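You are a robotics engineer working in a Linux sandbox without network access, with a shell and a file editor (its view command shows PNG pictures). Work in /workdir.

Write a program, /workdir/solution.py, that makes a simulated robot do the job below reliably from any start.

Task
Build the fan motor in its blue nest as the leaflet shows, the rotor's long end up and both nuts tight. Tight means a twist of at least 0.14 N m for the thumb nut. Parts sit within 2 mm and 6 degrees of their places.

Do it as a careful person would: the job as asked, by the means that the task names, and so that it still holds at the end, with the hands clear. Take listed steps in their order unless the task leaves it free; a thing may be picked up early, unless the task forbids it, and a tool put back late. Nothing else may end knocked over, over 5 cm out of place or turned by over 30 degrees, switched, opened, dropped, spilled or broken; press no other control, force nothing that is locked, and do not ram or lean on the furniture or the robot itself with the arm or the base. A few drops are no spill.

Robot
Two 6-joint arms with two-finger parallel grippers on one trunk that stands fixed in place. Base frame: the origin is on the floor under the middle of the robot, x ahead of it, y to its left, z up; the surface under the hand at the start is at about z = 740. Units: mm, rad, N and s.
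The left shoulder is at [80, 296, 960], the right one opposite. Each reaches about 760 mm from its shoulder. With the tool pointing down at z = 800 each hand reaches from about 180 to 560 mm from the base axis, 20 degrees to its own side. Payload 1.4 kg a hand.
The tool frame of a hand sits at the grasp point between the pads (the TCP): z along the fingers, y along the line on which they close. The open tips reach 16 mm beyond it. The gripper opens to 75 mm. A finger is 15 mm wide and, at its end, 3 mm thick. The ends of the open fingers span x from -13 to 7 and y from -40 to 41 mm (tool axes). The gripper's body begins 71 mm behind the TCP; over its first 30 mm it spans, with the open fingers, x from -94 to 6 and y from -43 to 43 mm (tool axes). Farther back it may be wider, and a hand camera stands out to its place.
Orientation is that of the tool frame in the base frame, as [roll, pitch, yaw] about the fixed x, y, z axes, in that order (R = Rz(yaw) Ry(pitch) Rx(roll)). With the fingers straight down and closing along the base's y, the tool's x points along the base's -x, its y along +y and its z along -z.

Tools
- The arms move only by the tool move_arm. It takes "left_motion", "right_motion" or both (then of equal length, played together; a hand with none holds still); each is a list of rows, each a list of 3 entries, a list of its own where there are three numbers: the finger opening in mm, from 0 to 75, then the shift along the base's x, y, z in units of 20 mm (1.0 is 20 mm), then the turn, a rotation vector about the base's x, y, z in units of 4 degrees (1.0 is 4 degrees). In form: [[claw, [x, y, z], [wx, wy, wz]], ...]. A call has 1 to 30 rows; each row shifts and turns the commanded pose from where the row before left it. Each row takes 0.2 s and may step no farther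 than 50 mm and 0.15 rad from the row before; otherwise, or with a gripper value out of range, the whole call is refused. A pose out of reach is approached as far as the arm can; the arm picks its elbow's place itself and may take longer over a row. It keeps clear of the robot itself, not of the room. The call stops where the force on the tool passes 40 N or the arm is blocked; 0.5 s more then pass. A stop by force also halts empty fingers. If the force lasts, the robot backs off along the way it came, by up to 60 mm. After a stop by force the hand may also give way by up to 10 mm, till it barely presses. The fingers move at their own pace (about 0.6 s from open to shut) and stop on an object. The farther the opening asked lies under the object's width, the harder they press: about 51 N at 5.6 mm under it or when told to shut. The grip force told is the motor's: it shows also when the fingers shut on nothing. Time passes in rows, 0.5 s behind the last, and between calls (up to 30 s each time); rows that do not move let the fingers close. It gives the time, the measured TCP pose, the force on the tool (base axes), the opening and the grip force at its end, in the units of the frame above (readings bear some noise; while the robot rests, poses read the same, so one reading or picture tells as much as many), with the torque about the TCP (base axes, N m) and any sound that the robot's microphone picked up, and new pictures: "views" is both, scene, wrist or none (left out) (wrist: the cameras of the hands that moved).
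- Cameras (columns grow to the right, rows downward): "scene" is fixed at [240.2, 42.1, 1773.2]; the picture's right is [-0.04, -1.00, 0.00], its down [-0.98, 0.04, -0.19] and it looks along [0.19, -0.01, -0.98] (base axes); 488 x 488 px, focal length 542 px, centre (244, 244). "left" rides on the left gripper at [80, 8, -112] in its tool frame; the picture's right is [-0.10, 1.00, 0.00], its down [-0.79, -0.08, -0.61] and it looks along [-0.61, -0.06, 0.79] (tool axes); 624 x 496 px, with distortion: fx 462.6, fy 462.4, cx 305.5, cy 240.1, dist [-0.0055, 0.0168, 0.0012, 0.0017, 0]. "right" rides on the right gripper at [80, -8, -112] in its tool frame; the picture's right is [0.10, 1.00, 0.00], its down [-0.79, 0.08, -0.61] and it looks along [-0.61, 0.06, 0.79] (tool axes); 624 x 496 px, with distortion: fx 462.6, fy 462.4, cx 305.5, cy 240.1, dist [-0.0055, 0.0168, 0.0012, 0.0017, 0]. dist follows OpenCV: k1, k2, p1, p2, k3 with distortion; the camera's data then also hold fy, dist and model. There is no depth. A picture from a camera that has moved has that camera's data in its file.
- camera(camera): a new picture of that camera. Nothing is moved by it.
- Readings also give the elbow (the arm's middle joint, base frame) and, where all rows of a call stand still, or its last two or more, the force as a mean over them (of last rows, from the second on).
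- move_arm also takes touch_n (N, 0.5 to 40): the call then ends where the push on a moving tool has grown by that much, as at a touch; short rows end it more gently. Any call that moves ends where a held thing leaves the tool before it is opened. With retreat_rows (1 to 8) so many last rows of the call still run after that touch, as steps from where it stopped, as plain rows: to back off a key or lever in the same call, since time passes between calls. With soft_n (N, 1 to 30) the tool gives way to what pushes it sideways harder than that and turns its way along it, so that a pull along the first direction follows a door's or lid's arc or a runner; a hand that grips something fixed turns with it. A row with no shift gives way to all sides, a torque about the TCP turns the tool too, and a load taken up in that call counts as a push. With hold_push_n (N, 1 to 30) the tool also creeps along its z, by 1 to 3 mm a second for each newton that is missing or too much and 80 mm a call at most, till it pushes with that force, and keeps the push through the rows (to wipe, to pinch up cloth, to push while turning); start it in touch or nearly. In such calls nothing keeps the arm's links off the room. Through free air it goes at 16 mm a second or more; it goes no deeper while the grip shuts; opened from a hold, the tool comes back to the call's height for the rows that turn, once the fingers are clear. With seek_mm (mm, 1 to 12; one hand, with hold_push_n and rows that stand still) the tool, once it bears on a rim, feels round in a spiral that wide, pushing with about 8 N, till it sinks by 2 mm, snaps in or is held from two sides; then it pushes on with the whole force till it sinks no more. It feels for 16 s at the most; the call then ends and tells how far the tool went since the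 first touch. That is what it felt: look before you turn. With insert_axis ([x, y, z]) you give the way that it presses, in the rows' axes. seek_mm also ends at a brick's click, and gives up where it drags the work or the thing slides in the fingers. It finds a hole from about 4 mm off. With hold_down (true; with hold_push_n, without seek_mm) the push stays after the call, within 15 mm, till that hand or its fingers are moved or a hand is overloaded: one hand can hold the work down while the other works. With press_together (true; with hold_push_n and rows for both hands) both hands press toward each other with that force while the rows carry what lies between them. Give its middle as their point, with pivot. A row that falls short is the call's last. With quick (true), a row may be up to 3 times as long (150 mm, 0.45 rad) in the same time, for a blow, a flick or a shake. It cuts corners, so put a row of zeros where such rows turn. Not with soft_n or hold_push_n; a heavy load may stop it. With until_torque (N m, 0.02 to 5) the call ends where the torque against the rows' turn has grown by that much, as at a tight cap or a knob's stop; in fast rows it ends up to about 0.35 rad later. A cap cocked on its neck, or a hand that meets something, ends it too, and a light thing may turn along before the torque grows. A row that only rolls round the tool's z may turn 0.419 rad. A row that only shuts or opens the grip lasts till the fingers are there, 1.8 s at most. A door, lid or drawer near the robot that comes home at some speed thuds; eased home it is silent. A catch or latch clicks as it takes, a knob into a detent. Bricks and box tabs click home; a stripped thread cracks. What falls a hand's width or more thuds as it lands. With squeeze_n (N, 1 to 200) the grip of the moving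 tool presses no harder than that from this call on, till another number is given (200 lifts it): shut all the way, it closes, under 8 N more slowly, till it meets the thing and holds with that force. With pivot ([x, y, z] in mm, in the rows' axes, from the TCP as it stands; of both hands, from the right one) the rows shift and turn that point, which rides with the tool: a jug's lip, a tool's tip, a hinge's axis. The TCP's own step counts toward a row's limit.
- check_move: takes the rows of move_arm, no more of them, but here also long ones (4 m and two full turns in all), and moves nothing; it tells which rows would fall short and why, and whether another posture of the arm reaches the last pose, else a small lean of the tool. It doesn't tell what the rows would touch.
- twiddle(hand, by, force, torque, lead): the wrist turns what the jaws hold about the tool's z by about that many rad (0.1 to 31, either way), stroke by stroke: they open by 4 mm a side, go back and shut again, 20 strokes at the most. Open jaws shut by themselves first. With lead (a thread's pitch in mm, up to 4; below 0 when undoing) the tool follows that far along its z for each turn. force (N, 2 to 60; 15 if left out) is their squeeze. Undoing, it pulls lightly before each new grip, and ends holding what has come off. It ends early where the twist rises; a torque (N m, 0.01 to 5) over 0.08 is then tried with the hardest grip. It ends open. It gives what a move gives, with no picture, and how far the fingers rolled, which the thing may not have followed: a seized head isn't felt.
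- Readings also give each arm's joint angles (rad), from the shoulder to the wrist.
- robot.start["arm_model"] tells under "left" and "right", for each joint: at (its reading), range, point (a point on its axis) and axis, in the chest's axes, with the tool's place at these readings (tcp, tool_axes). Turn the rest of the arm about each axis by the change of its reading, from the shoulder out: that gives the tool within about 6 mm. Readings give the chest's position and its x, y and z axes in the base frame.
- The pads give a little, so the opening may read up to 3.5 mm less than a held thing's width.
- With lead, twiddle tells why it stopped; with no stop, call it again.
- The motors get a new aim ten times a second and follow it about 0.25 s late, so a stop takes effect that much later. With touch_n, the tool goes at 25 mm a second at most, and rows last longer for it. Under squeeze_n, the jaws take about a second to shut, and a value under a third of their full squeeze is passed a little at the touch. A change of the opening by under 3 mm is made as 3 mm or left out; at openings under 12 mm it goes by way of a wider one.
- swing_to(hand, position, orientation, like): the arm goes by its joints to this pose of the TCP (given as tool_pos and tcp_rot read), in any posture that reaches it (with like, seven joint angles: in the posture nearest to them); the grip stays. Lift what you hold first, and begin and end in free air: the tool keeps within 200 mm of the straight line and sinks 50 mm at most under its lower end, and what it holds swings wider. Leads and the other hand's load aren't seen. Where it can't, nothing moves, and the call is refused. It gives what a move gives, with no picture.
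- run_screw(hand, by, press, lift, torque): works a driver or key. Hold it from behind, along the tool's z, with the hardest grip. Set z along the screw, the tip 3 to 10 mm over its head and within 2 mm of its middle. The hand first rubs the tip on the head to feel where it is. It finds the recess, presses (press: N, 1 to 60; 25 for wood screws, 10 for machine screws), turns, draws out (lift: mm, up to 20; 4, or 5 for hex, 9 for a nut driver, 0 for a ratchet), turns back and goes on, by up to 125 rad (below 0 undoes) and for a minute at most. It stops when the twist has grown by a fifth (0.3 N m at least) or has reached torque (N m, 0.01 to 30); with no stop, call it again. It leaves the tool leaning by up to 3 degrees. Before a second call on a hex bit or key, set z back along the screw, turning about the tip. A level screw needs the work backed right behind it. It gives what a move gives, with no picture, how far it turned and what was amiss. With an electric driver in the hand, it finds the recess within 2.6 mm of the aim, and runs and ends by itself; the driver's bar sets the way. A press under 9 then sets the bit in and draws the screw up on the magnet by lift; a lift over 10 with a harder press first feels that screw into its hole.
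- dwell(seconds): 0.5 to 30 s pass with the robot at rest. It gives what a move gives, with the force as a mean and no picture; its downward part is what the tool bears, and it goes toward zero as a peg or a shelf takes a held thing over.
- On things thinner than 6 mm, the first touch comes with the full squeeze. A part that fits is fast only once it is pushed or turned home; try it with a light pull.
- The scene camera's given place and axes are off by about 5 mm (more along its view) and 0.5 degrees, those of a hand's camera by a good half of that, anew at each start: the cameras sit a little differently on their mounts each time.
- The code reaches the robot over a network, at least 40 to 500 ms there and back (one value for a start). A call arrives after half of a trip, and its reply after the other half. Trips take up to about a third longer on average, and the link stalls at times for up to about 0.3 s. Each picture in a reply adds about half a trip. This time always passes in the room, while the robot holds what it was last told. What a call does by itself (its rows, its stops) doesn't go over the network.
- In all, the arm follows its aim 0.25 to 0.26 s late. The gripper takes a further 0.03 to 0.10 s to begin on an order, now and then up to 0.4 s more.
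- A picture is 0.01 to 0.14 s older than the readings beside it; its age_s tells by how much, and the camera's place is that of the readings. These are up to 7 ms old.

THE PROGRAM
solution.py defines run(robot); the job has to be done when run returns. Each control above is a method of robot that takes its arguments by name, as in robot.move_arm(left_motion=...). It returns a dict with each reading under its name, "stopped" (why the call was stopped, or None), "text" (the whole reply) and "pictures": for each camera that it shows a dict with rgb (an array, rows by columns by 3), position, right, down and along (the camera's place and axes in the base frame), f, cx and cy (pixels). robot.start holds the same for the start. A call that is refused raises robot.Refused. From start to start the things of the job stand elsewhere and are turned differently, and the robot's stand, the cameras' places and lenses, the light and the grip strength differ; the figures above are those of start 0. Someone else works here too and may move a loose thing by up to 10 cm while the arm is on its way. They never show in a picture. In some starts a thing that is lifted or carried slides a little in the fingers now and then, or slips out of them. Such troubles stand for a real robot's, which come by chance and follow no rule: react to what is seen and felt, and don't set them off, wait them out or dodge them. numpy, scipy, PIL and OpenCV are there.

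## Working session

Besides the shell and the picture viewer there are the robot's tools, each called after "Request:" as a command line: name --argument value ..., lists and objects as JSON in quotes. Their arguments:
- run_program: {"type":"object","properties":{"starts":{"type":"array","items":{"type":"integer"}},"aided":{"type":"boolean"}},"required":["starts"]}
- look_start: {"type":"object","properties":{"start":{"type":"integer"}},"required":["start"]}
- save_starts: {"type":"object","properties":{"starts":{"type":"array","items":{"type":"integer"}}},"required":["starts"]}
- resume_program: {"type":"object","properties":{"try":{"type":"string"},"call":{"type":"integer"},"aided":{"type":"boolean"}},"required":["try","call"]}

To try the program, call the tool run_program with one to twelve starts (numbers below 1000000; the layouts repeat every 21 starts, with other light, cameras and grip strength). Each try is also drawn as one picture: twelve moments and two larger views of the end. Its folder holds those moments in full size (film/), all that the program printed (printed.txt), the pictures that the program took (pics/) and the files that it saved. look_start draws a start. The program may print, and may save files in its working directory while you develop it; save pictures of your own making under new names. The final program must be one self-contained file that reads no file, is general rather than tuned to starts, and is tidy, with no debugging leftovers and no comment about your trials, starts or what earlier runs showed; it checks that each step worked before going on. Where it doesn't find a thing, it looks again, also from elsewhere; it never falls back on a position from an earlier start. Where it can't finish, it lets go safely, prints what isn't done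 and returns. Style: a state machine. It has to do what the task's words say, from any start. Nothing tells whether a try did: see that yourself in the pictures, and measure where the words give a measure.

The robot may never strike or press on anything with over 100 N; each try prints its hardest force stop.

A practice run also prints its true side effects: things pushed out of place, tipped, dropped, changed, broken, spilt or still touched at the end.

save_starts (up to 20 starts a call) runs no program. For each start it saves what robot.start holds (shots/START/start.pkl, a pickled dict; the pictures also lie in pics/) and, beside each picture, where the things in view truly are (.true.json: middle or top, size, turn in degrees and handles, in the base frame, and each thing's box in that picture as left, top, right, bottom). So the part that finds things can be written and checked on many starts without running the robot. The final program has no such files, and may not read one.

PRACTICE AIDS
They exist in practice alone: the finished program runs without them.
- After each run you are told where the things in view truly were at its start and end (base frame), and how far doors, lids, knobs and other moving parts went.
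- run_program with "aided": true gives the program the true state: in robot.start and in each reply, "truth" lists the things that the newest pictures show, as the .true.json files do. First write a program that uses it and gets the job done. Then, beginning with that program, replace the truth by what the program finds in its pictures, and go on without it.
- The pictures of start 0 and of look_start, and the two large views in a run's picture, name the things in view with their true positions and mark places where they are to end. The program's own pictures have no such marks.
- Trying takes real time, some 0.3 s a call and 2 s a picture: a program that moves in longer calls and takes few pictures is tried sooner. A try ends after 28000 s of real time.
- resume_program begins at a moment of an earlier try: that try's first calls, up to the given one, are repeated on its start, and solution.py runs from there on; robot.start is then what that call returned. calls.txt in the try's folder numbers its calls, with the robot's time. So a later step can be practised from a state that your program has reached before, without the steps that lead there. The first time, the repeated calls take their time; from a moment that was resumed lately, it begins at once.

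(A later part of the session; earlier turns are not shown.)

View /workdir/tmp/a.png

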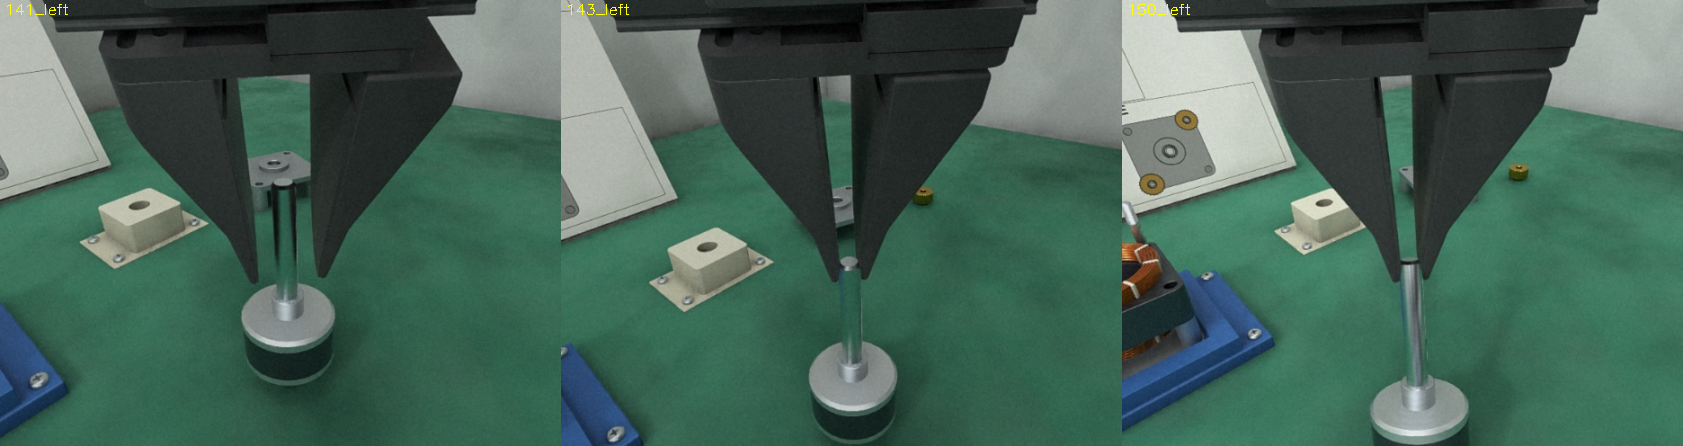

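```bash
cd /workdir && ls && wc -l src/*.py && cat src/e_hand.py
```

```text
a1.py
a10.py
a11.py
a12.py
a13.py
a14.py
a2.py
a3.py
a4.py
a5.py
a6.py
a7.py
a8.py
a9.py
an21.py
build.py
crop.py
dev.py
devrun.py
e1.py
e10.py
e11.py
e12.py
e13.py
e2.py
e3.py
e4.py
e5.py
e6.py
e7.py
e8.py
e9.py
exp1.py
lg.sh
lint.py
mc.py
nl.py
old
parts_dev.py
pics
plot.py
pp.py
runs
scenes.py
shots
sm.py
solution.py
src
src_ctx10
src_ctx9
st.py
start0
sub.py
t1.py
t10.py
t11.py
t12.py
t2.py
t3.py
t4.py
t5.py
t6.py
t7.py
t8.py
t9.py
tile.py
tmp
x1.py
x10.py
x2.py
x3.py
x4.py
x5.py
x6.py
x7.py
x8.py
x9.py
   280 src/a_geom.py
   298 src/b_shapes.py
   149 src/c_view.py
    59 src/d_arm.py
   440 src/e_hand.py
   189 src/f_survey.py
   225 src/g_site.py
   624 src/z_main.py
  2264 total


# ---------------------------------------------------------------------------------------------
# A hand: where it truly is, and how to take it somewhere
# ---------------------------------------------------------------------------------------------

OPEN = 75.0
HARDEST = 200.0
FRICTION = np.array([5.5, 15.0, 8.0, 6.5, 7.5, 5.0]) * 1e-3  # how far each joint trails its aim (rad)
SCATTER = np.array([1.5, 3.0, 3.5, 3.5, 2.0, 2.0]) * 1e-3  # of where a joint comes to rest (rad)
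WANDER = 0.7  # of where the tool comes to rest besides (mm)
PLAY = np.array([3.0, 0.5, 0.5, 1.0, 2.0, 1.0]) * 1e-3  # half the backlash of each joint (rad)
STIFFNESS = np.array([80.0, 80.0, 80.0, 10.0, 10.0, 10.0])  # N m per rad
LINK_MASSES = (1.2, 1.0, 0.45, 0.4, 0.75)
NO_FORCE = np.zeros(3)

# The errors that each hand learns from its pictures.
OFFSETS, SAG, SLACK, TOOL, FRAME, LOCAL, SUBJECT = (slice(i, i + 6) for i in range(0, 42, 6))
ERROR_SPREAD = np.r_[0.0, [0.04] * 5, 0.06 / STIFFNESS, [0.4] * 6, [1.5] * 3, 0.01, 0.01, 0.0,
                     25.0, 25.0, 6.0, 0.012, 0.012, 0.08, [0.5] * 3, [0.002] * 3, [0.0] * 6]
SURPRISE = 18.0  # chi-square of a fit that the known doubt does not explain
UPSET = uncertainty(2.5, 0.6)
MIDDLE = np.array([520.0, 0.0, BENCH])  # the frame's own error turns about this point


class Trouble(Exception):
    """Something went otherwise than planned; the step may be tried again."""


def lever(arm):
    """Turns a nudge about one point into the same nudge about a point `arm` further."""
    matrix = np.eye(6)
    matrix[:3, 3:] = np.cross(arm, np.eye(3))
    return matrix


class Lag:
    """Learns where the joints rest beside their aim: off by a droop, and behind by friction."""

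    def __init__(self):
        self.values = np.r_[np.zeros(6), FRICTION]
        self.doubt = np.diag(np.r_[[0.002] * 6, 0.25 * FRICTION, [1.0] * 3, [0.0] * 3] ** 2)

    def offset(self, lead):
        """`lead` is the way that each joint went last, from -1 to 1."""
        return self.values[:6] - lead * self.values[6:]

    def lose_command(self):
        """Allows for the robot having set its commanded pose anew, as it does after a stop."""
        self.doubt[12:, 12:] += uncertainty(8, 2)

    def learn(self, surprise, lead, way, per_drift):
        """Takes in how far the joints missed. Returns the share of it that is drift of the commanded pose."""
        self.doubt += np.diag(np.r_[np.r_[[0.0015] * 6, 0.15 * FRICTION] ** 2 * way, [0.15 ** 2] * 3, [0.0] * 3])
        moved = np.abs(lead) > 0.99
        slopes, per_mm = np.hstack([np.eye(6), -np.diag(lead), per_drift])[moved], per_drift[moved, :3]
        spread = slopes @ self.doubt @ slopes.T + np.diag(SCATTER[moved] ** 2) + per_mm @ per_mm.T * WANDER ** 2
        weighted = np.linalg.solve(spread, surprise[moved])
        step = self.doubt @ slopes.T @ weighted * 4 / max(4.0, math.sqrt(surprise[moved] @ weighted))
        self.doubt -= self.doubt @ slopes.T @ np.linalg.solve(spread, slopes @ self.doubt)
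        self.values += step[:12]
        return step[12:]


class Hand:
    """Poses are true ones, in the frame that the nest fixes; `joints` are the motors' readings."""

    def __init__(self, robot, name):
        self.robot = robot
        self.name = name
        self.side = 1 if name == "left" else -1
        self.chain = Chain(robot.start, name)
        self.errors = np.zeros(len(ERROR_SPREAD))
        self.errors[SAG] = 0.08 / STIFFNESS
        self.doubt = np.diag(ERROR_SPREAD ** 2)
        self.lag = Lag()
        self.subject = None
        self.load = None
        self.weight = 0.0
        self.push = NO_FORCE
        self.slack = np.zeros(6)
        self.claw = OPEN
        self.joints = np.array(robot.start[name + "_joint angles"])[self.chain.used]
        self.take(robot.start)
        self.command, self.aim = self.read, self.joints
        self.mount = inverse(self.read) @ View(robot.start["pictures"][name]).camera

    # ----- readings

    def take(self, reply):
        self.reply = reply
        self.read = pose(reply[self.name + "_tool_pos"],
                         Rotation.from_euler("xyz", reply[self.name + "_tcp_rot"]).as_matrix())
        self.opening = reply[self.name + "_opening"]
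        joints = np.array(reply[self.name + "_joint angles"])[self.chain.used]
        weights = np.array([5.0] * 3 + [0.7e3] * 3)  # against the noise of the joints' own readings
        slopes = self.chain.jacobian(joints) * weights[:, None]
        miss = difference(self.read, self.chain.forward(joints)) * weights
        self.pass_through(joints + np.linalg.solve(slopes.T @ slopes + 1e6 * np.eye(6), slopes.T @ miss))

    def pass_through(self, joints):
        """Follows the backlash, and lets the local error fade with the way gone."""
        self.slack = np.clip(self.slack + (joints - self.joints) / PLAY, -1, 1)
        kept = math.exp(-np.linalg.norm(joints - self.joints) / 0.6)
        self.joints = joints
        self.errors[LOCAL] *= kept
        self.doubt[LOCAL] *= kept
        self.doubt[:, LOCAL] *= kept
        self.doubt[LOCAL, LOCAL] += np.diag(ERROR_SPREAD[LOCAL] ** 2) * (1 - kept ** 2) * 1.3

    def twist(self, axis):
        """The torque that the motors tell of, about the upright line through `axis` (N m)."""
        force = self.reply[self.name + "_ft_force"]
        return self.reply[self.name + "_torque"][2] + np.cross(self.place[:3, 3] - axis, force)[2] / 1000

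    def model(self, joints):
        """The true pose at these readings, and how it depends on the errors."""
        tool, points, axes = self.chain.frames(joints)
        centres = [points[1:3].mean(0), points[2:4].mean(0), points[3], points[4], apply(tool, [-43, 0, -95])]
        torque = (np.cross(tool[:3, 3] - points, -self.push - self.weight * UP) * axes).sum(1) / 1000
        for link, (mass, centre) in enumerate(zip(LINK_MASSES, centres)):
            torque[:link + 2] += (np.cross(centre - points, -9.81e-3 * mass * UP) * axes).sum(1)[:link + 2]
        slack = -PLAY * self.slack
        e = self.errors
        true_joints = joints + e[OFFSETS] + e[SAG] * torque + (1 + e[SLACK]) * slack
        place = nudged(pose(MIDDLE), e[FRAME]) @ pose(-MIDDLE) @ self.chain.forward(true_joints)
        place = nudged(place @ nudged(np.eye(4), e[TOOL]), e[LOCAL])
        jacobian = self.chain.jacobian(true_joints)
        return place, np.hstack([jacobian, jacobian * torque, jacobian * slack, np.kron(np.eye(2), place[:3, :3]),
                                 lever(place[:3, 3] - MIDDLE - e[FRAME][:3]), np.eye(6), np.zeros((6, 6))])

    @property
    def place(self):
        return self.model(self.joints)[0]

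    def joints_for(self, target, joints=None):
        """The readings at which the tool is at `target`, and what is missed (mm)."""
        joints = self.chain.guess(target) if joints is None else joints
        for _ in range(2):
            joints, miss = self.chain.solve(self.chain.forward(joints) @ inverse(self.model(joints)[0]) @ target, joints)
        return joints, miss

    def reach(self, target, bend=0.7):
        """The readings for `target` if it lies well within reach, else None."""
        joints, miss = self.joints_for(target)
        room = np.minimum(joints - self.chain.limits[:, 0], self.chain.limits[:, 1] - joints)
        return joints if miss < 0.5 and joints[2] > bend and room.min() > 0.12 else None

    def bearing_of(self, point):
        """The heading that points straight out from the shoulder toward `point`, and its distance."""
        way = np.asarray(point)[:2] - self.chain.points[0][:2]
        return math.atan2(way[1], way[0]), float(np.linalg.norm(way))

    def nearest(self, target):
        """The readings for `target`, drawn toward the shoulder as far as is needed to reach it."""
        heading = self.bearing_of(target[:3, 3])[0]
        for back in range(0, 300, 8):
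            joints = self.reach(shifted(target, -back * level(heading)), 0.62)
            if joints is not None:
                return joints
        raise Trouble(f"a pose is out of the {self.name} arm's reach")

    def spheres(self, joints):
        """Balls (x, y, z, radius) that cover the arm from the shoulder to the fingertips."""
        tool, points, _ = self.chain.frames(joints)
        links = np.vstack([np.linspace(points[1], points[2], 6), np.linspace(points[2], points[3], 6), points[4]])
        return np.vstack([np.c_[links, np.full(len(links), 60.0)],
                          np.c_[apply(tool, HAND_BALLS[:, :3]), HAND_BALLS[:, 3]]])

    def body(self):
        return gripper_shape(self.opening, self.side), self.place

    # ----- pictures

    def view(self):
        """A picture from this hand's camera, at the pose that the camera is believed to have."""
        if self.name not in (self.reply.get("pictures") or {}):
            self.reply = {**self.reply, "pictures": self.robot.camera(camera=self.name)["pictures"]}
        view = View(self.reply["pictures"][self.name])
        view.camera = self.place @ self.mount
        return view

    def find_mount(self):
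        """Measures how the camera sits, from the outline of the fingers."""
        view = self.view()
        view.camera = self.mount
        fingers = Shape()
        fingers.samples = gripper_shape(self.opening, self.side).samples
        tries = []
        for depth in (-4, 0, 4):
            start = pose(view.camera[:3, 2] * depth)
            shift, score = view.best_shift(fingers, start, 30)
            tries.append((score, shifted(start, (view.rays(view.centre + shift) - view.rays(view.centre)) * 130)))
        fit = view.fit(fingers, np.eye(4), uncertainty(3, 0.25), start=max(tries, key=lambda t: t[0])[1],
                       spreads=WIDE)
        if fit.good(0.75):
            self.mount = inverse(fit.place) @ self.mount
        return fit.good(0.75)

    def attend(self, place, covariance):
        """Makes a loose thing the subject, whose pose is then learnt along with the hand's errors."""
        self.subject = place
        self.errors[SUBJECT] = 0
        self.doubt[SUBJECT] = self.doubt[:, SUBJECT] = 0
        self.doubt[SUBJECT, SUBJECT] = covariance

    def loosen(self, home, covariance, kept):
        """Allows for the subject having been pushed about within its play round `home`."""
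        self.subject = nudged(home, kept * difference(self.subject, home))
        self.doubt[SUBJECT] *= kept
        self.doubt[:, SUBJECT] *= kept
        self.doubt[SUBJECT, SUBJECT] += covariance * (1 - kept ** 2)

    def measure(self, view, shape, place=None, others=(), wary=True, **options):
        """Fits a fixed thing at `place`, or else the subject. A surprise is put down to a passing error."""
        expected = self.subject if place is None else place
        tool, slopes = self.model(self.joints)
        slopes = -lever(expected[:3, 3] - tool[:3, 3]) @ slopes
        slopes[:, SUBJECT] = np.eye(6) * (place is None)
        covariance = slopes @ self.doubt @ slopes.T
        fit = view.fit(shape, expected, covariance, [self.body(), *others], **options)
        fit.slopes, fit.covariance, fit.step = slopes, covariance, difference(fit.place, expected)
        if wary and fit.good() and fit.step @ np.linalg.solve(covariance, fit.step) > SURPRISE:
            trace("(!)", end="")  #D
            self.doubt[LOCAL, LOCAL] += UPSET
            return self.measure(view, shape, place, others, wary=False, start=fit.place)
        return fit

    def learn(self, fit, view):
        record("fit", self, fit=fit)  #D
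        shared = self.doubt @ fit.slopes.T
        self.errors += shared @ np.linalg.solve(fit.covariance, fit.step)
        self.doubt -= shared @ np.linalg.solve(np.eye(6) + fit.information @ fit.covariance, fit.information) @ shared.T
        self.doubt = (self.doubt + self.doubt.T) / 2
        self.doubt[LOCAL, LOCAL] += np.diag(ERROR_SPREAD[LOCAL] ** 2) * 0.03
        if self.subject is not None:
            self.subject = nudged(self.subject, self.errors[SUBJECT])
            self.errors[SUBJECT] = 0
        view.camera = self.place @ self.mount

    def track(self, view, shape, place=None, others=(), agreement=0.7):
        """Learns from a thing in the picture, searching more widely if it is not where expected."""
        fit = self.measure(view, shape, place, others)
        if fit.count > 40 and fit.agreement < agreement:
            self.doubt[LOCAL, LOCAL] += UPSET
            start = view.locate(shape, self.subject if place is None else place, 36, [self.body(), *others])[0]
            fits = [self.measure(view, shape, place, others, **options)
                    for options in ({}, {"start": start, "spreads": WIDE})]
            fit = max(fits, key=lambda found: found.agreement)
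        if fit.good(count=40):
            self.learn(fit, view)
        trace(f"[{fit.agreement:.2f}/{fit.count}]", end="")  #D
        return fit.good(count=40)

    # ----- moves

    def play(self, aims, claw, **options):
        """One row for each set of joint aims, or more where the step would be too long."""
        steps = []
        for aim in aims:
            whole = difference(self.chain.forward(aim), self.command)
            count = 1 + int(max(np.linalg.norm(whole[:3]) / 47, np.linalg.norm(whole[3:]) / 0.145))
            steps += [whole / count] * count
            self.command, self.aim = nudged(self.command, whole), aim
        self.send(steps, claw, **options)

    def send(self, steps, claw, look=False, **options):
        self.claw = float(claw)
        rows = [[self.claw, (step[:3] / 20).tolist(), (step[3:] / (4 * DEG)).tolist()]
                for step in steps + [np.zeros(6)] * look]
        for first in range(0, len(rows), 30):
            if look and first + 30 >= len(rows):
                options["views"] = "wrist"
            reply = self.robot.move_arm(**{self.name + "_motion": rows[first:first + 30]}, **options)
            self.take(reply)
            record("move", self, options=options)  #D
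            if "the measured one" in reply["text"] or "out of reach" in reply["text"]:
                self.command, self.aim = self.read, self.joints
                self.lag.lose_command()
            if "torque grew" in (reply["stopped"] or ""):
                return
            if reply["stopped"]:
                raise Trouble(reply["stopped"])

    def aim_for(self, joints, lead):
        """The aim at which the joints rest at these readings, under the load and the push."""
        torque = self.chain.jacobian(joints)[:3].T @ (self.push + self.weight * UP) / 1000
        return joints + torque / STIFFNESS - self.lag.offset(lead)

    def spaced(self, route, pace):
        """Joint readings for rows of at most `pace` mm along the route, easing in and out."""
        fine = np.vstack([np.linspace(a, b, 2 + int(np.abs(b - a).max() / 0.05))[:-1]
                          for a, b in zip(route, route[1:])] + [route[-1]])
        poses = [self.chain.forward(joints) for joints in fine]
        steps = np.array([difference(b, a) for a, b in zip(poses, poses[1:])])
        way = np.r_[0, np.cumsum(np.maximum(np.linalg.norm(steps[:, :3], axis=1),
                                            np.linalg.norm(steps[:, 3:], axis=1) * 280) + 1e-9)]
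        count = math.ceil(way[-1] / pace) + (way[-1] > pace / 2)
        speeds = np.minimum(1, np.minimum(np.arange(count) + 1, count - np.arange(count)) / 2)
        marks = np.cumsum(speeds) / speeds.sum() * way[-1]
        return np.array([np.interp(marks, way, column) for column in fine.T]).T

    def follow(self, route, pace=38, claw=None, free=True, **options):
        """Follows a list of joint readings. `free` tells that nothing is touched at the end."""
        start, lead, aims = self.joints, np.zeros(6), []
        for joints in self.spaced([start, *route], pace):
            lead = np.clip(lead + (joints - self.joints) / 1.2e-3, -1, 1)
            aims.append(self.aim_for(joints, lead))
            self.pass_through(joints)
        self.play(aims, self.claw if claw is None else claw, **options)
        if free:
            record("land", self, miss=self.joints - route[-1], lead=lead, way=route[-1] - start)  #D
            axes = block_diag(np.eye(3), self.command[:3, :3])
            per_drift = np.linalg.pinv(self.chain.jacobian(self.joints)) @ axes
            drift = self.lag.learn(self.joints - route[-1], lead, np.linalg.norm(self.joints - start), per_drift)
            self.command = nudged(self.command, axes @ drift)

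    def line(self, targets):
        """Joint readings along straight lines through the given poses."""
        route, place, joints = [], self.place, self.joints
        for target in targets:
            step = difference(target, place)
            count = 1 + int(max(np.linalg.norm(step[:3]) / 20, np.linalg.norm(step[3:]) / 0.1))
            for i in range(count):
                joints, miss = self.joints_for(nudged(place, step * (i + 1) / count), joints)
                if miss > 3 or joints[2] < 0.35:
                    raise Trouble(f"a pose is out of the {self.name} arm's reach")
                route.append(joints)
            place = target
        return route

    def fine(self, target, point):
        """Readings for a pose close by. A small turn of the shoulder is left to the wrist, which is finer."""
        joints = self.line([target])[-1]
        spare = joints[0] - self.joints[0]
        if abs(spare) < 0.005:
            slopes = np.diag([1, 1, 1, 25, 25, 100]) @ lever(point - self.place[:3, 3]) @ self.chain.jacobian(joints)
            joints += np.r_[-spare, np.linalg.lstsq(slopes[:, 1:], slopes[:, 0] * spare, rcond=None)[0]]
        return joints

    def go(self, *targets, **options):
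        self.follow(self.line(targets), **options)

    def settle(self, target, tolerance, claw=None):
        """Goes to a pose close by, and again while the readings tell that it was missed."""
        too_high = 0
        for attempt in range(8):
            miss = difference(self.place, target)[:3]
            if np.abs(miss).max() < tolerance * (1 + 0.1 * attempt):
                return
            too_high = too_high + 1 if miss[2] > 3.5 else 0
            if too_high > 4:
                raise Trouble(f"something holds the {self.name} hand up")
            self.follow([self.fine(target, apply(target, [0, 0, FINGER_END]))], pace=3, claw=claw)

    def ease(self):
        """Ends any push, so that the arm stays where it is when the fingers open."""
        rows, self.push = 2 + int(-self.push[2] / 4), NO_FORCE
        self.play(np.linspace(self.aim, self.aim_for(self.joints, 0), rows)[1:], self.claw)

    def grip(self, claw, **options):
        self.send([np.zeros(6)], claw, **options)

    def pinch(self, width):
        """Grips a thin thing lightly. The squeeze comes out unevenly, so it is read and tried again."""
        claw = width - 0.9
        for _ in range(16):
            with contextlib.suppress(Trouble):
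                self.grip(width + 6)
                self.grip(claw, squeeze_n=HARDEST)
                squeeze = self.reply[self.name + "_finger_force"]
                trace(f" pinch {claw:.2f} {self.opening} {squeeze}")  #D
                if 2.5 < squeeze < 10:
                    return
                if self.opening < width - 1.5:
                    break
                claw += 0.1 if squeeze > 5 else -0.1
        raise Trouble(f"the {self.name} hand finds no light grip")

    def lookout(self, heading, radius=280):
        """The readings at which the camera looks over the bench from high up."""
        target = pose(self.chain.points[0] * [1, 1, 0] + radius * level(heading) + (BENCH + 235) * UP,
                      tool_axes(heading, 5 * DEG))
        return self.chain.solve(target, self.chain.guess(target))[0]

    def sight(self, point, heading, tilt, distance):
        """A pose at which the camera sees `point` beside the fingertips."""
        axes = tool_axes(heading, tilt)
        return pose(point - axes @ (LENS + distance * np.array([-0.41, 0, 0.91])), axes)


class Load:
    """A part between the fingers; its poses are in the tool frame."""

    SNUG = uncertainty([0.5, 0.25, 0.5], [0.3, 0.7, 0.3])
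    LOOSE = uncertainty([0.7, 0.5, 4.0], [0.5, 6.0, 0.5])  # along the heading, across it, and up
    SWUNG = uncertainty([4.0, 0.5, 4.0], [0.5, 15.0, 0.5])
    PADS = pose([2, 0, 11])  # a load leans about this point

    def __init__(self, hand, kind, place):
        self.hand = hand
        self.kind = kind
        self.held = self.anchor = inverse(hand.place) @ place
        self.agreement = None

    @property
    def place(self):
        return self.hand.place @ self.held

    @property
    def tilt(self):
        """Of the hand, when the part is upright."""
        return math.atan2(-self.held[0, 2], -self.held[2, 2])

    def is_there(self):
        return self.kind.is_held(self.hand.opening)

    def check(self, view, others=(), play=LOOSE):
        """Measures how the part sits in the fingers, since it may have slid."""
        if not self.is_there():
            raise Trouble(f"the {self.kind.name} is not in the fingers")
        tool, others = self.hand.place, [self.hand.body(), *others]
        anchor, pads = tool @ self.anchor, tool @ self.PADS
        axes = lever(anchor[:3, 3] - pads[:3, 3]) @ np.kron(np.eye(2), turn(UP * heading_of(tool)))
        fit = view.fit(self.kind.shape, anchor, axes @ self.SNUG @ axes.T, others, start=self.place)
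        moved = separation(fit.place, anchor) > 1.2
        if self.agreement is None or moved or fit.agreement < self.agreement - 0.12:
            leaning = [pads @ pose(rotation=turn([0, lean * DEG, 0])) @ inverse(pads) @ self.place
                       for lean in range(-30, 31, 5)]
            starts = [fit.place, view.search(self.kind.shape, leaning, 40, others)[0]]
            loose = max((view.fit(self.kind.shape, anchor, axes @ play @ axes.T, others, start, spreads)
                         for start, spreads in zip(starts, (NARROW, WIDE))), key=lambda found: found.agreement)
            if moved or loose.agreement > fit.agreement + 0.05:
                fit = loose
                trace(" slid", difference(inverse(tool) @ fit.place, self.anchor) * D6, end="")  #D
            if not fit.good(0.45):
                raise Trouble(f"the {self.kind.name} does not sit well in the fingers")
            self.anchor, self.agreement = inverse(tool) @ fit.place, fit.agreement
        trace(f"[h{fit.agreement:.2f}]", end="")  #D
        self.held = inverse(tool) @ fit.place
```

```bash
cd /workdir && sed -n 1,420p src/z_main.py
```

```text
# ---------------------------------------------------------------------------------------------
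# The job, as a state machine
# ---------------------------------------------------------------------------------------------

PARKING = {"left": 30, "right": 0}  # headings (degrees) at which an idle arm waits
Scan = collections.namedtuple("Scan", "radius claw headings")
SCANS = (Scan(280, 4, {"left": (6, -14, -34), "right": (22, 0)}),
         Scan(340, OPEN, {"left": (16, -4, -24, -44), "right": (44, 32, 11)}),
         Scan(200, 4, {"left": (20, -15, -50), "right": (50, 15, -20)}))
CALIBRATION = ((0, 0, 340), (28, 8, 290), (-28, 8, 290), (0, -11, 300), (0, 17, 280))  # swing, tilt, distance
SLIDE = 0.4  # a load that bears on something slides outward by about this (mm)
NEAR = 1.5  # a load this near to a height has reached it (mm)
LIGHT, GENTLE, HARD = 2.0, 5.0, 33.0  # pushes (N)
COCKED = 4 * DEG
SLIPPED = 8.0  # a part that has slid this far in the fingers is taken anew (mm)
PECKS, RUBS = 7, 3
PITCH = 0.8  # of the studs' thread (mm)
LAST_TURNS = 2.4  # a nut this near to its seat is turned with the hardest grip (mm)
STOP_TWIST, TIGHT = 0.25, 0.2  # N m, with a margin over the 0.14 that is asked for
TROUBLES = 9  # in one step, before giving up


class State(enum.Enum):
    FIND_NEST = enum.auto()
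    CALIBRATE = enum.auto()
    SURVEY = enum.auto()
    PICK = enum.auto()
    RAISE_ROTOR = enum.auto()
    SET_DOWN = enum.auto()
    INSERT = enum.auto()
    REGRIP = enum.auto()
    RELEASE = enum.auto()
    CHECK = enum.auto()
    PRESS = enum.auto()
    RUN_DOWN = enum.auto()
    TIGHTEN = enum.auto()
    NEXT_STEP = enum.auto()
    RECOVER = enum.auto()
    FINISH = enum.auto()
    GIVE_UP = enum.auto()
    END = enum.auto()


class Job:
    """Each state is the method of its name, which returns the next state or raises Trouble."""

    def __init__(self, robot):
        self.robot = robot
        self.hands = [Hand(robot, name) for name in ("left", "right")]
        self.hand = self.hands[0]
        self.site = self.plan = self.strokes = self.seen = None
        self.calibrated = False
        self.steps = list(STEPS)
        self.counts = collections.Counter()
        self.trouble = ""

    def run(self, state=State.FIND_NEST):
        while state is not State.END:
            enter(self, state)  #D
            try:
                self.counts[state] += 1
                state = getattr(self, state.name.lower())()
            except (Trouble, self.robot.Refused) as trouble:
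                trace("\nTROUBLE", state.name, trouble)  #D
                self.trouble = str(trouble)
                state = State.RECOVER if self.counts[State.RECOVER] < TROUBLES else State.GIVE_UP

    @property
    def step(self):
        return self.steps[0]

    # ----- getting about

    def park(self, hand):
        joints = hand.lookout(PARKING[hand.name] * DEG)
        if np.abs(joints - hand.joints).max() > 0.05:
            self.leave(hand, joints)

    def leave(self, hand, joints, **options):
        """Goes to readings high above the bench."""
        hand.follow([*(self.site.route(hand, hand.model(joints)[0])[:1] if self.site else []), joints], **options)

    def use(self, hand):
        if hand is not self.hand:
            self.park(self.hand)
        self.hand = hand
        return hand

    def travel(self, target, **options):
        self.hand.follow(self.site.route(self.hand, target), pace=24 if self.hand.load else 38, **options)

    def rise(self):
        """Takes the fingers straight up, out from among the studs and parts."""
        hand = self.hand
        height = BENCH + self.site.top() + 6 - apply(hand.place, gripper_points(hand.opening))[:, 2].min()
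        if height > 3:
            hand.follow([hand.nearest(shifted(hand.place, height * UP))], pace=12)

    # ----- finding the way round

    def find_nest(self):
        for hand in self.hands:
            hand.find_mount()
            self.park(hand)
        nest = next((place for place in map(blue_patch, self.wide_views()) if place is not None), None)
        if nest is None:
            raise Trouble("the blue nest is not to be seen")
        self.site = Site(self.hands, nest)
        return State.CALIBRATE

    def wide_views(self):
        yield View(self.robot.camera(camera="scene")["pictures"]["scene"])
        for scan, hand in itertools.product(SCANS, self.hands):
            for heading in scan.headings[hand.name]:
                self.use(hand).follow([hand.lookout(heading * DEG, scan.radius)], look=True)
                yield hand.view()

    def calibrate(self):
        """Each hand looks at the nest from several sides and so learns where it truly is."""
        site, whole = self.site, NEST.joined(REAR)
        for hand in self.hands:
            self.use(hand)
            bearing, distance = hand.bearing_of(site.nest[:3, 3])
            tilt, found = np.clip((distance - 480) / 4.5, 12, 28) * DEG, 0
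            for swing, more, away in CALIBRATION:
                target = hand.sight(site.nest[:3, 3] + 10 * UP, bearing + swing * DEG, tilt + more * DEG, away)
                hand.follow([hand.nearest(shifted(target, UP * max(0, BENCH + 150 - target[2, 3])))], look=True)
                view = hand.view()
                start = view.locate(whole, site.nest, 28, [hand.body()])[0] if found else self.first_sight(view)
                fit = hand.measure(view, whole, site.nest, start=start, spreads=WIDE)
                trace("  cal", hand.name, round(fit.agreement, 2), fit.step * D6)  #D
                if fit.good(0.7):
                    hand.learn(fit, view)
                    found += 1
            if found < 3:
                raise Trouble(f"the {hand.name} hand does not see the nest well")
        self.calibrated = True
        return State.SURVEY

    def first_sight(self, view):
        """The nest in a picture of a hand that is not calibrated. The first hand settles how it is turned."""
        site, others, patch = self.site, [self.hand.body()], blue_patch(view)
        if patch is None:
            return view.locate(NEST, site.nest, 66, others)[0]
        guesses = [upright(view.eye + (patch[:3, 3] - view.eye) * scale, yaw_of(patch) + yaw * DEG)
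                   for scale in (0.93, 1, 1.07) for yaw in (-7, 0, 7, 83, 90, 97)]
        found = view.search(NEST, guesses, 18, others)[0]
        if self.hand is self.hands[0]:
            site.nest = site.home = site.stack = upright(site.nest[:3, 3], wrap(yaw_of(found), math.pi))
        return upright(found[:3, 3], yaw_of(site.nest) + wrap(yaw_of(found) - yaw_of(site.nest), math.pi))

    def survey(self):
        """Charts the bench anew, as things may have been moved, and plans the next move of a part."""
        site, kind = self.site, self.step.kind
        kinds = [step.kind for step in self.steps] + [FALLEN] * (kind is ROTOR)
        chart = Chart(site.nest, site.bodies(), [other for other in KINDS if other in kinds])
        for scan in SCANS:
            for hand in (self.hand, site.other(self.hand)):
                other = site.other(self.use(hand))
                for heading in scan.headings[hand.name]:
                    self.leave(hand, hand.lookout(heading * DEG, scan.radius), claw=scan.claw, look=True)
                    chart.add(hand.view(), hand.body(), other.spheres(other.joints))
            if len(chart.of_kind(kind) + chart.of_kind(FALLEN)) >= kinds.count(kind):
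                break
        site.chart = chart
        trace("  chart", [(p.kind.name, *p.foot[:2].round().tolist()) for p in chart.parts])  #D
        parts = chart.of_kind(kind) or chart.of_kind(FALLEN)
        if not parts:
            raise Trouble(f"no {kind.name} is to be seen on the bench")
        self.park(self.hand)
        self.plan = site.plan(self.step, parts, may_relay=self.counts[State.SET_DOWN] < 2)
        if self.plan is None:
            raise Trouble(f"no hand can bring the {kind.name} to its place")
        p = self.plan  #D
        trace("  plan", p.hand.name, round(p.cost, 1), p.part.foot, np.array([p.tilt, p.take, p.give or 0]) / DEG, p.heir and p.heir.name)  #D
        return State.PICK

    # ----- moving a part

    def pick(self):
        plan, hand = self.plan, self.use(self.plan.hand)
        kind, back = plan.part.kind, -level(plan.take)
        hand.attend(plan.part.place, uncertainty([6, 6, 0.1], [0.05, 0.05, 2 if kind.facets else 0.01]))

        def grasp():
            turned = wrap(yaw_of(hand.subject) - plan.take, kind.facets) if kind.facets else 0
            return kind.grasp(hand.subject[:3, 3], plan.take + turned, plan.tilt)

        def look(reach):
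            view, others = hand.view(), self.site.bodies(stout=True)
            start = view.locate(kind.shape, hand.subject, reach, [hand.body(), *others])[0]
            fit = hand.measure(view, kind.shape, None, others, start=start, spreads=WIDE)
            trace("  see", round(fit.agreement, 2), fit.step * D6, "miss", difference(hand.place, grasp()) * D6)  #D
            if not fit.good(0.6 if reach > 20 else 0.42):
                raise Trouble(f"the {kind.name} is no longer where it was")
            hand.learn(fit, view)

        self.travel(shifted(grasp(), 45 * UP + 20 * back), claw=OPEN, look=True)
        look(50)
        hand.go(shifted(grasp(), (26 if kind.square else 14) * UP + 3 * back), pace=16, claw=kind.claw, look=True)
        look(12)
        hand.go(shifted(grasp(), 3 * UP), pace=6, look=True)
        look(6)
        for attempt in range(4):
            tolerance = (0.9 if kind.hold < 5 else 1.5) + 0.25 * attempt
            if np.abs(difference(hand.place, grasp())[:3]).max() < tolerance:
                break
            hand.settle(grasp(), 0.8 * tolerance)
            look(4)
        else:
            raise Trouble(f"the fingers do not get round the {kind.name}")
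        self.site.chart.parts = [part for part in self.site.chart.parts if part is not plan.part]
        if kind is FALLEN:
            return State.RAISE_ROTOR
        foot = hand.subject[:3, 3]
        if self.take_up(kind, hand.subject) > SLIPPED:
            plan.give = plan.take
            self.stand(foot)
            raise Trouble(f"the {kind.name} has slid in the fingers")
        return State.SET_DOWN if plan.heir else State.INSERT

    def take_up(self, kind, place, play=Load.LOOSE):
        """Shuts the fingers on a part, lifts it a little and makes sure of it. Tells how far it has slid."""
        hand = self.hand
        hand.grip(0, squeeze_n=HARDEST)
        load = Load(hand, kind, place)
        trace("  closed", hand.opening, load.held[:3, 3])  #D
        if not load.is_there():
            raise Trouble(f"the fingers missed the {kind.name}")
        load.held[1, 3] = 0
        hand.load, hand.weight, gripped = load, kind.weight, load.held[:3, 3]
        hand.go(shifted(hand.place, 22 * UP), pace=8, look=True)
        load.check(hand.view(), self.site.bodies(stout=True), play)
        trace(" at", load.held[:3, 3])  #D
        return np.linalg.norm(load.held[:3, 3] - gripped)

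    def raise_rotor(self):
        """Tips the fallen rotor up by its long end, in a grip so light that the shaft turns in it."""
        hand = self.hand
        hand.pinch(ROTOR.width)
        route = [hand.nearest(shifted(hand.place, hand.subject[:3, :3] @ way)) for way in FALLEN.RAISING]
        hand.follow(route, pace=4, free=False)
        hand.grip(0, squeeze_n=40)
        hanging = upright((hand.place @ Load.PADS)[:3, 3] - (ROTOR.height - 10) * UP)
        self.take_up(ROTOR, hanging, Load.SWUNG)
        return State.SET_DOWN

    def holding(self, foot, square_to=None):
        """The tool's pose at which the load stands upright at `foot`, with the planned heading."""
        load = self.hand.load
        yaw = yaw_of(load.place) + self.plan.give - heading_of(self.hand.place)
        if square_to is not None and load.kind.square:
            yaw += wrap(yaw_of(square_to) - yaw, 90 * DEG)
        return upright(foot, yaw) @ inverse(load.held)

    def set_down(self):
        """Takes the load to a bare spot, to be picked anew from there."""
        hand, plan = self.hand, self.plan
        found = self.site.free_spot(hand, plan.heir or hand, plan.part, hand.load.tilt)
        plan.give, spot = found or (plan.take, plan.part.foot)
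        self.travel(self.holding(spot + 25 * UP))
        self.stand(spot)
        return State.SURVEY

    def stand(self, spot):
        """Lowers the load until the bench bears it, and lets it go."""
        hand = self.hand
        hand.go(self.holding(spot + min(8, hand.load.place[2, 3] - spot[2]) * UP), pace=5)
        for depth in range(0, 60, 4):
            hand.go(self.holding(spot - depth * UP), pace=1.5, free=False)
            trace(" stand", difference(hand.load.place, upright(spot, yaw_of(hand.load.place))) * D6)  #D
            height = hand.load.place[2, 3] - spot[2]
            if height > 5 - depth:
                break
        hand.go(self.holding(spot + (height + 2) * UP), pace=3, free=False, look=True)
        with contextlib.suppress(Trouble):
            hand.load.check(hand.view())
        hand.go(self.holding(spot + (height - 1.5) * UP), pace=1.5, free=False)
        trace(" stood", difference(hand.load.place, upright(spot, yaw_of(hand.load.place))) * D6)  #D
        self.let_go(40)

    def let_go(self, rise):
        hand, kind = self.hand, self.hand.load.kind
        hand.weight = 0.0
        hand.ease()
        hand.load = None
        hand.grip(kind.release)
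        hand.go(shifted(hand.place, rise * UP), pace=10)

    # ----- fitting a part

    def offset(self):
        """Where the load's foot is: its distance from the line of its seat, and its height."""
        foot = apply(inverse(self.site.seat(self.step, 0)), self.hand.load.place[:3, 3])
        return float(np.linalg.norm(foot[:2])), float(foot[2])

    def in_line(self, height, aside=0.0):
        return self.holding(self.site.seat(self.step, height)[:3, 3] + aside, self.site.stack)

    def look_at_stack(self):
        """High over its first gate, a long part may leave the stack out of the picture."""
        self.site.observe(self.hand, needed=self.offset()[1] < self.step.gates[0] + 22)

    def move_load(self, *heights, aside=0.0, look=True, **options):
        hand = self.hand
        route = [hand.fine(self.in_line(height, aside), hand.load.place[:3, 3]) for height in heights]
        hand.follow(route, look=look, **options)
        if look:
            self.look_at_stack()
        trace(" ->", np.array(heights), (difference(hand.place, self.in_line(0))[3:] / DEG).round(1),  #D
              apply(inverse(self.site.seat(self.step, 0)), hand.load.place[:3, 3]).round(1), hand.push[2] or "")  #D
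        return self.offset()

    def insert(self):
        hand, site, step = self.hand, self.site, self.step
        site.attend(hand)
        self.travel(self.in_line(site.top() + HOVER + 3), look=True)
        self.look_at_stack()
        trace(" hover", self.offset())  #D
        self.descend(step.gates[0] + 3)
        for gate in step.gates:
            self.drive(gate + 3, GENTLE)
            self.pass_gate(gate, step.force if gate == step.gates[-1] else GENTLE)
        self.drive(step.rest, step.force)
        return State.REGRIP if step is LOWER_BEARING else State.RELEASE

    def descend(self, goal):
        """Brings the load down in line through free air, looking on the way."""
        for attempt in range(8):
            height = self.offset()[1]
            if height < goal + max(2, 0.7 * attempt):
                return
            self.move_load(max(height - 28, goal + 7 * (height > goal + 16)), pace=7)
        raise Trouble(f"something holds the {self.step.name} up")

    def pass_gate(self, gate, most):
        """Sets the load on the rim and rubs it into line until it goes in; later tries feel round about."""
        step, hand = self.step, self.hand
        shallow = step.rest > gate - step.through
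        inward = -SLIDE * level(hand.bearing_of(self.site.stack[:3, 3])[0])
        for peck in range(PECKS):
            if self.offset()[1] < gate - step.through:
                return
            aside, tolerance = 0.8 * level(2.4 * peck) * (peck > 1), 0.8 + 0.1 * peck
            if peck:
                hand.ease()
                self.move_load(gate + 7, aside=aside + inward, pace=3, look=False)
                self.move_load(gate + 3, aside=aside + inward, pace=2)
            off, height = self.move_load(gate + 1, gate - 3.5, aside=aside + inward, pace=1.5, free=False)
            for _ in range(RUBS):
                if height > gate - step.through and (off > tolerance or height > gate + 0.5):
                    hand.push = -LIGHT * UP
                    off, height = self.move_load(height - 0.5, aside=aside, pace=1, free=False)
            in_mouth = height < gate - 0.7 or off < tolerance and height < gate + 0.5
            if in_mouth and (shallow or self.drive(gate - step.through - NEAR, most, LIGHT)):
                return
        raise Trouble(f"the {step.name} does not go in")

    def drive(self, goal, most, force=0.0):
        """Lowers the load where it is guided, with the push that a tight fit needs. Tells whether it got there."""
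        hand, height = self.hand, self.offset()[1]
        force = max(force, -hand.push[2])
        while height > goal + NEAR and force <= most:
            hand.push, stride = -force * UP, 3 if force > 1.5 else 10
            target = max(goal - 1.5, height - stride)
            before, height = height, self.move_load(target, pace=stride / 3.5, free=False)[1]
            force = max(0.0, force + (2 if before - height < 1 else 0.3 * (height - target)))
        return height <= goal + NEAR

    def push_down(self, joints, force):
        """Presses down from these readings with a force that rises slowly, and takes it off again."""
        hand, aims = self.hand, []
        for push in np.r_[np.linspace(-hand.push[2], force, 4 + int(force / 2.5))[1:], force, force]:
            hand.push = -push * UP
            aims.append(hand.aim_for(joints, 0))
        hand.play(aims, hand.claw)
        trace("  pushed", force, hand.reply[hand.name + "_ft_force"])  #D
        hand.ease()

    def regrip(self):
        """Takes the bearing anew by its upper edge, so that the fingers keep it square as they push it in."""
        hand, site, step, plan = self.hand, self.site, self.step, self.plan

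        def grasp():
            return BEARING.grasp(site.seat(step, step.rest + 2.2)[:3, 3], plan.give, plan.tilt)

        self.push_down(hand.joints, 2 * GENTLE)
        self.let_go(2)
        for _ in range(4):
            site.observe(hand, [(BEARING.shape, site.seat(step, step.rest))])
            trace(" regrip", difference(hand.place, grasp()) * D6)  #D
            if np.abs(difference(hand.place, grasp())[:3] / [1.3, 1.3, 0.7]).max() < 1:
                break
            hand.settle(grasp(), 0.6)
        hand.grip(0)
        trace(" regripped", hand.opening)  #D
        if BEARING.is_held(hand.opening):
            self.push_down(hand.joints, HARD - 3)
        hand.grip(BEARING.release)
        return State.CHECK

    def release(self):
        hand, step = self.hand, self.step
        if step.kind is not NUT:
            hand.weight = 0.0
            self.push_down(hand.joints, min(HARD, 5 - hand.push[2]))
        self.let_go(max(10.0, self.site.top() + 8 - self.offset()[1] - step.kind.hold))
        return State.CHECK

    def find_on_stack(self, view, heights):
        """The step's part on the stack, at about one of the given heights, or None."""
        site, kind = self.site, self.step.kind
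        others, spread = [self.hand.body(), *site.bodies()], uncertainty([0.5, 0.5, 2], [1, 1, 1] if kind.square else [4, 4, 1])
        fits = [view.fit(kind.shape, site.seat(self.step, height), spread, others) for height in heights]
        fit = max(fits, key=lambda found: found.agreement)
        trace(" on stack", round(fit.agreement, 2), fit.count, difference(fit.place, site.seat(self.step, 0)) * D6)  #D
        return fit.place if fit.good() else None
```

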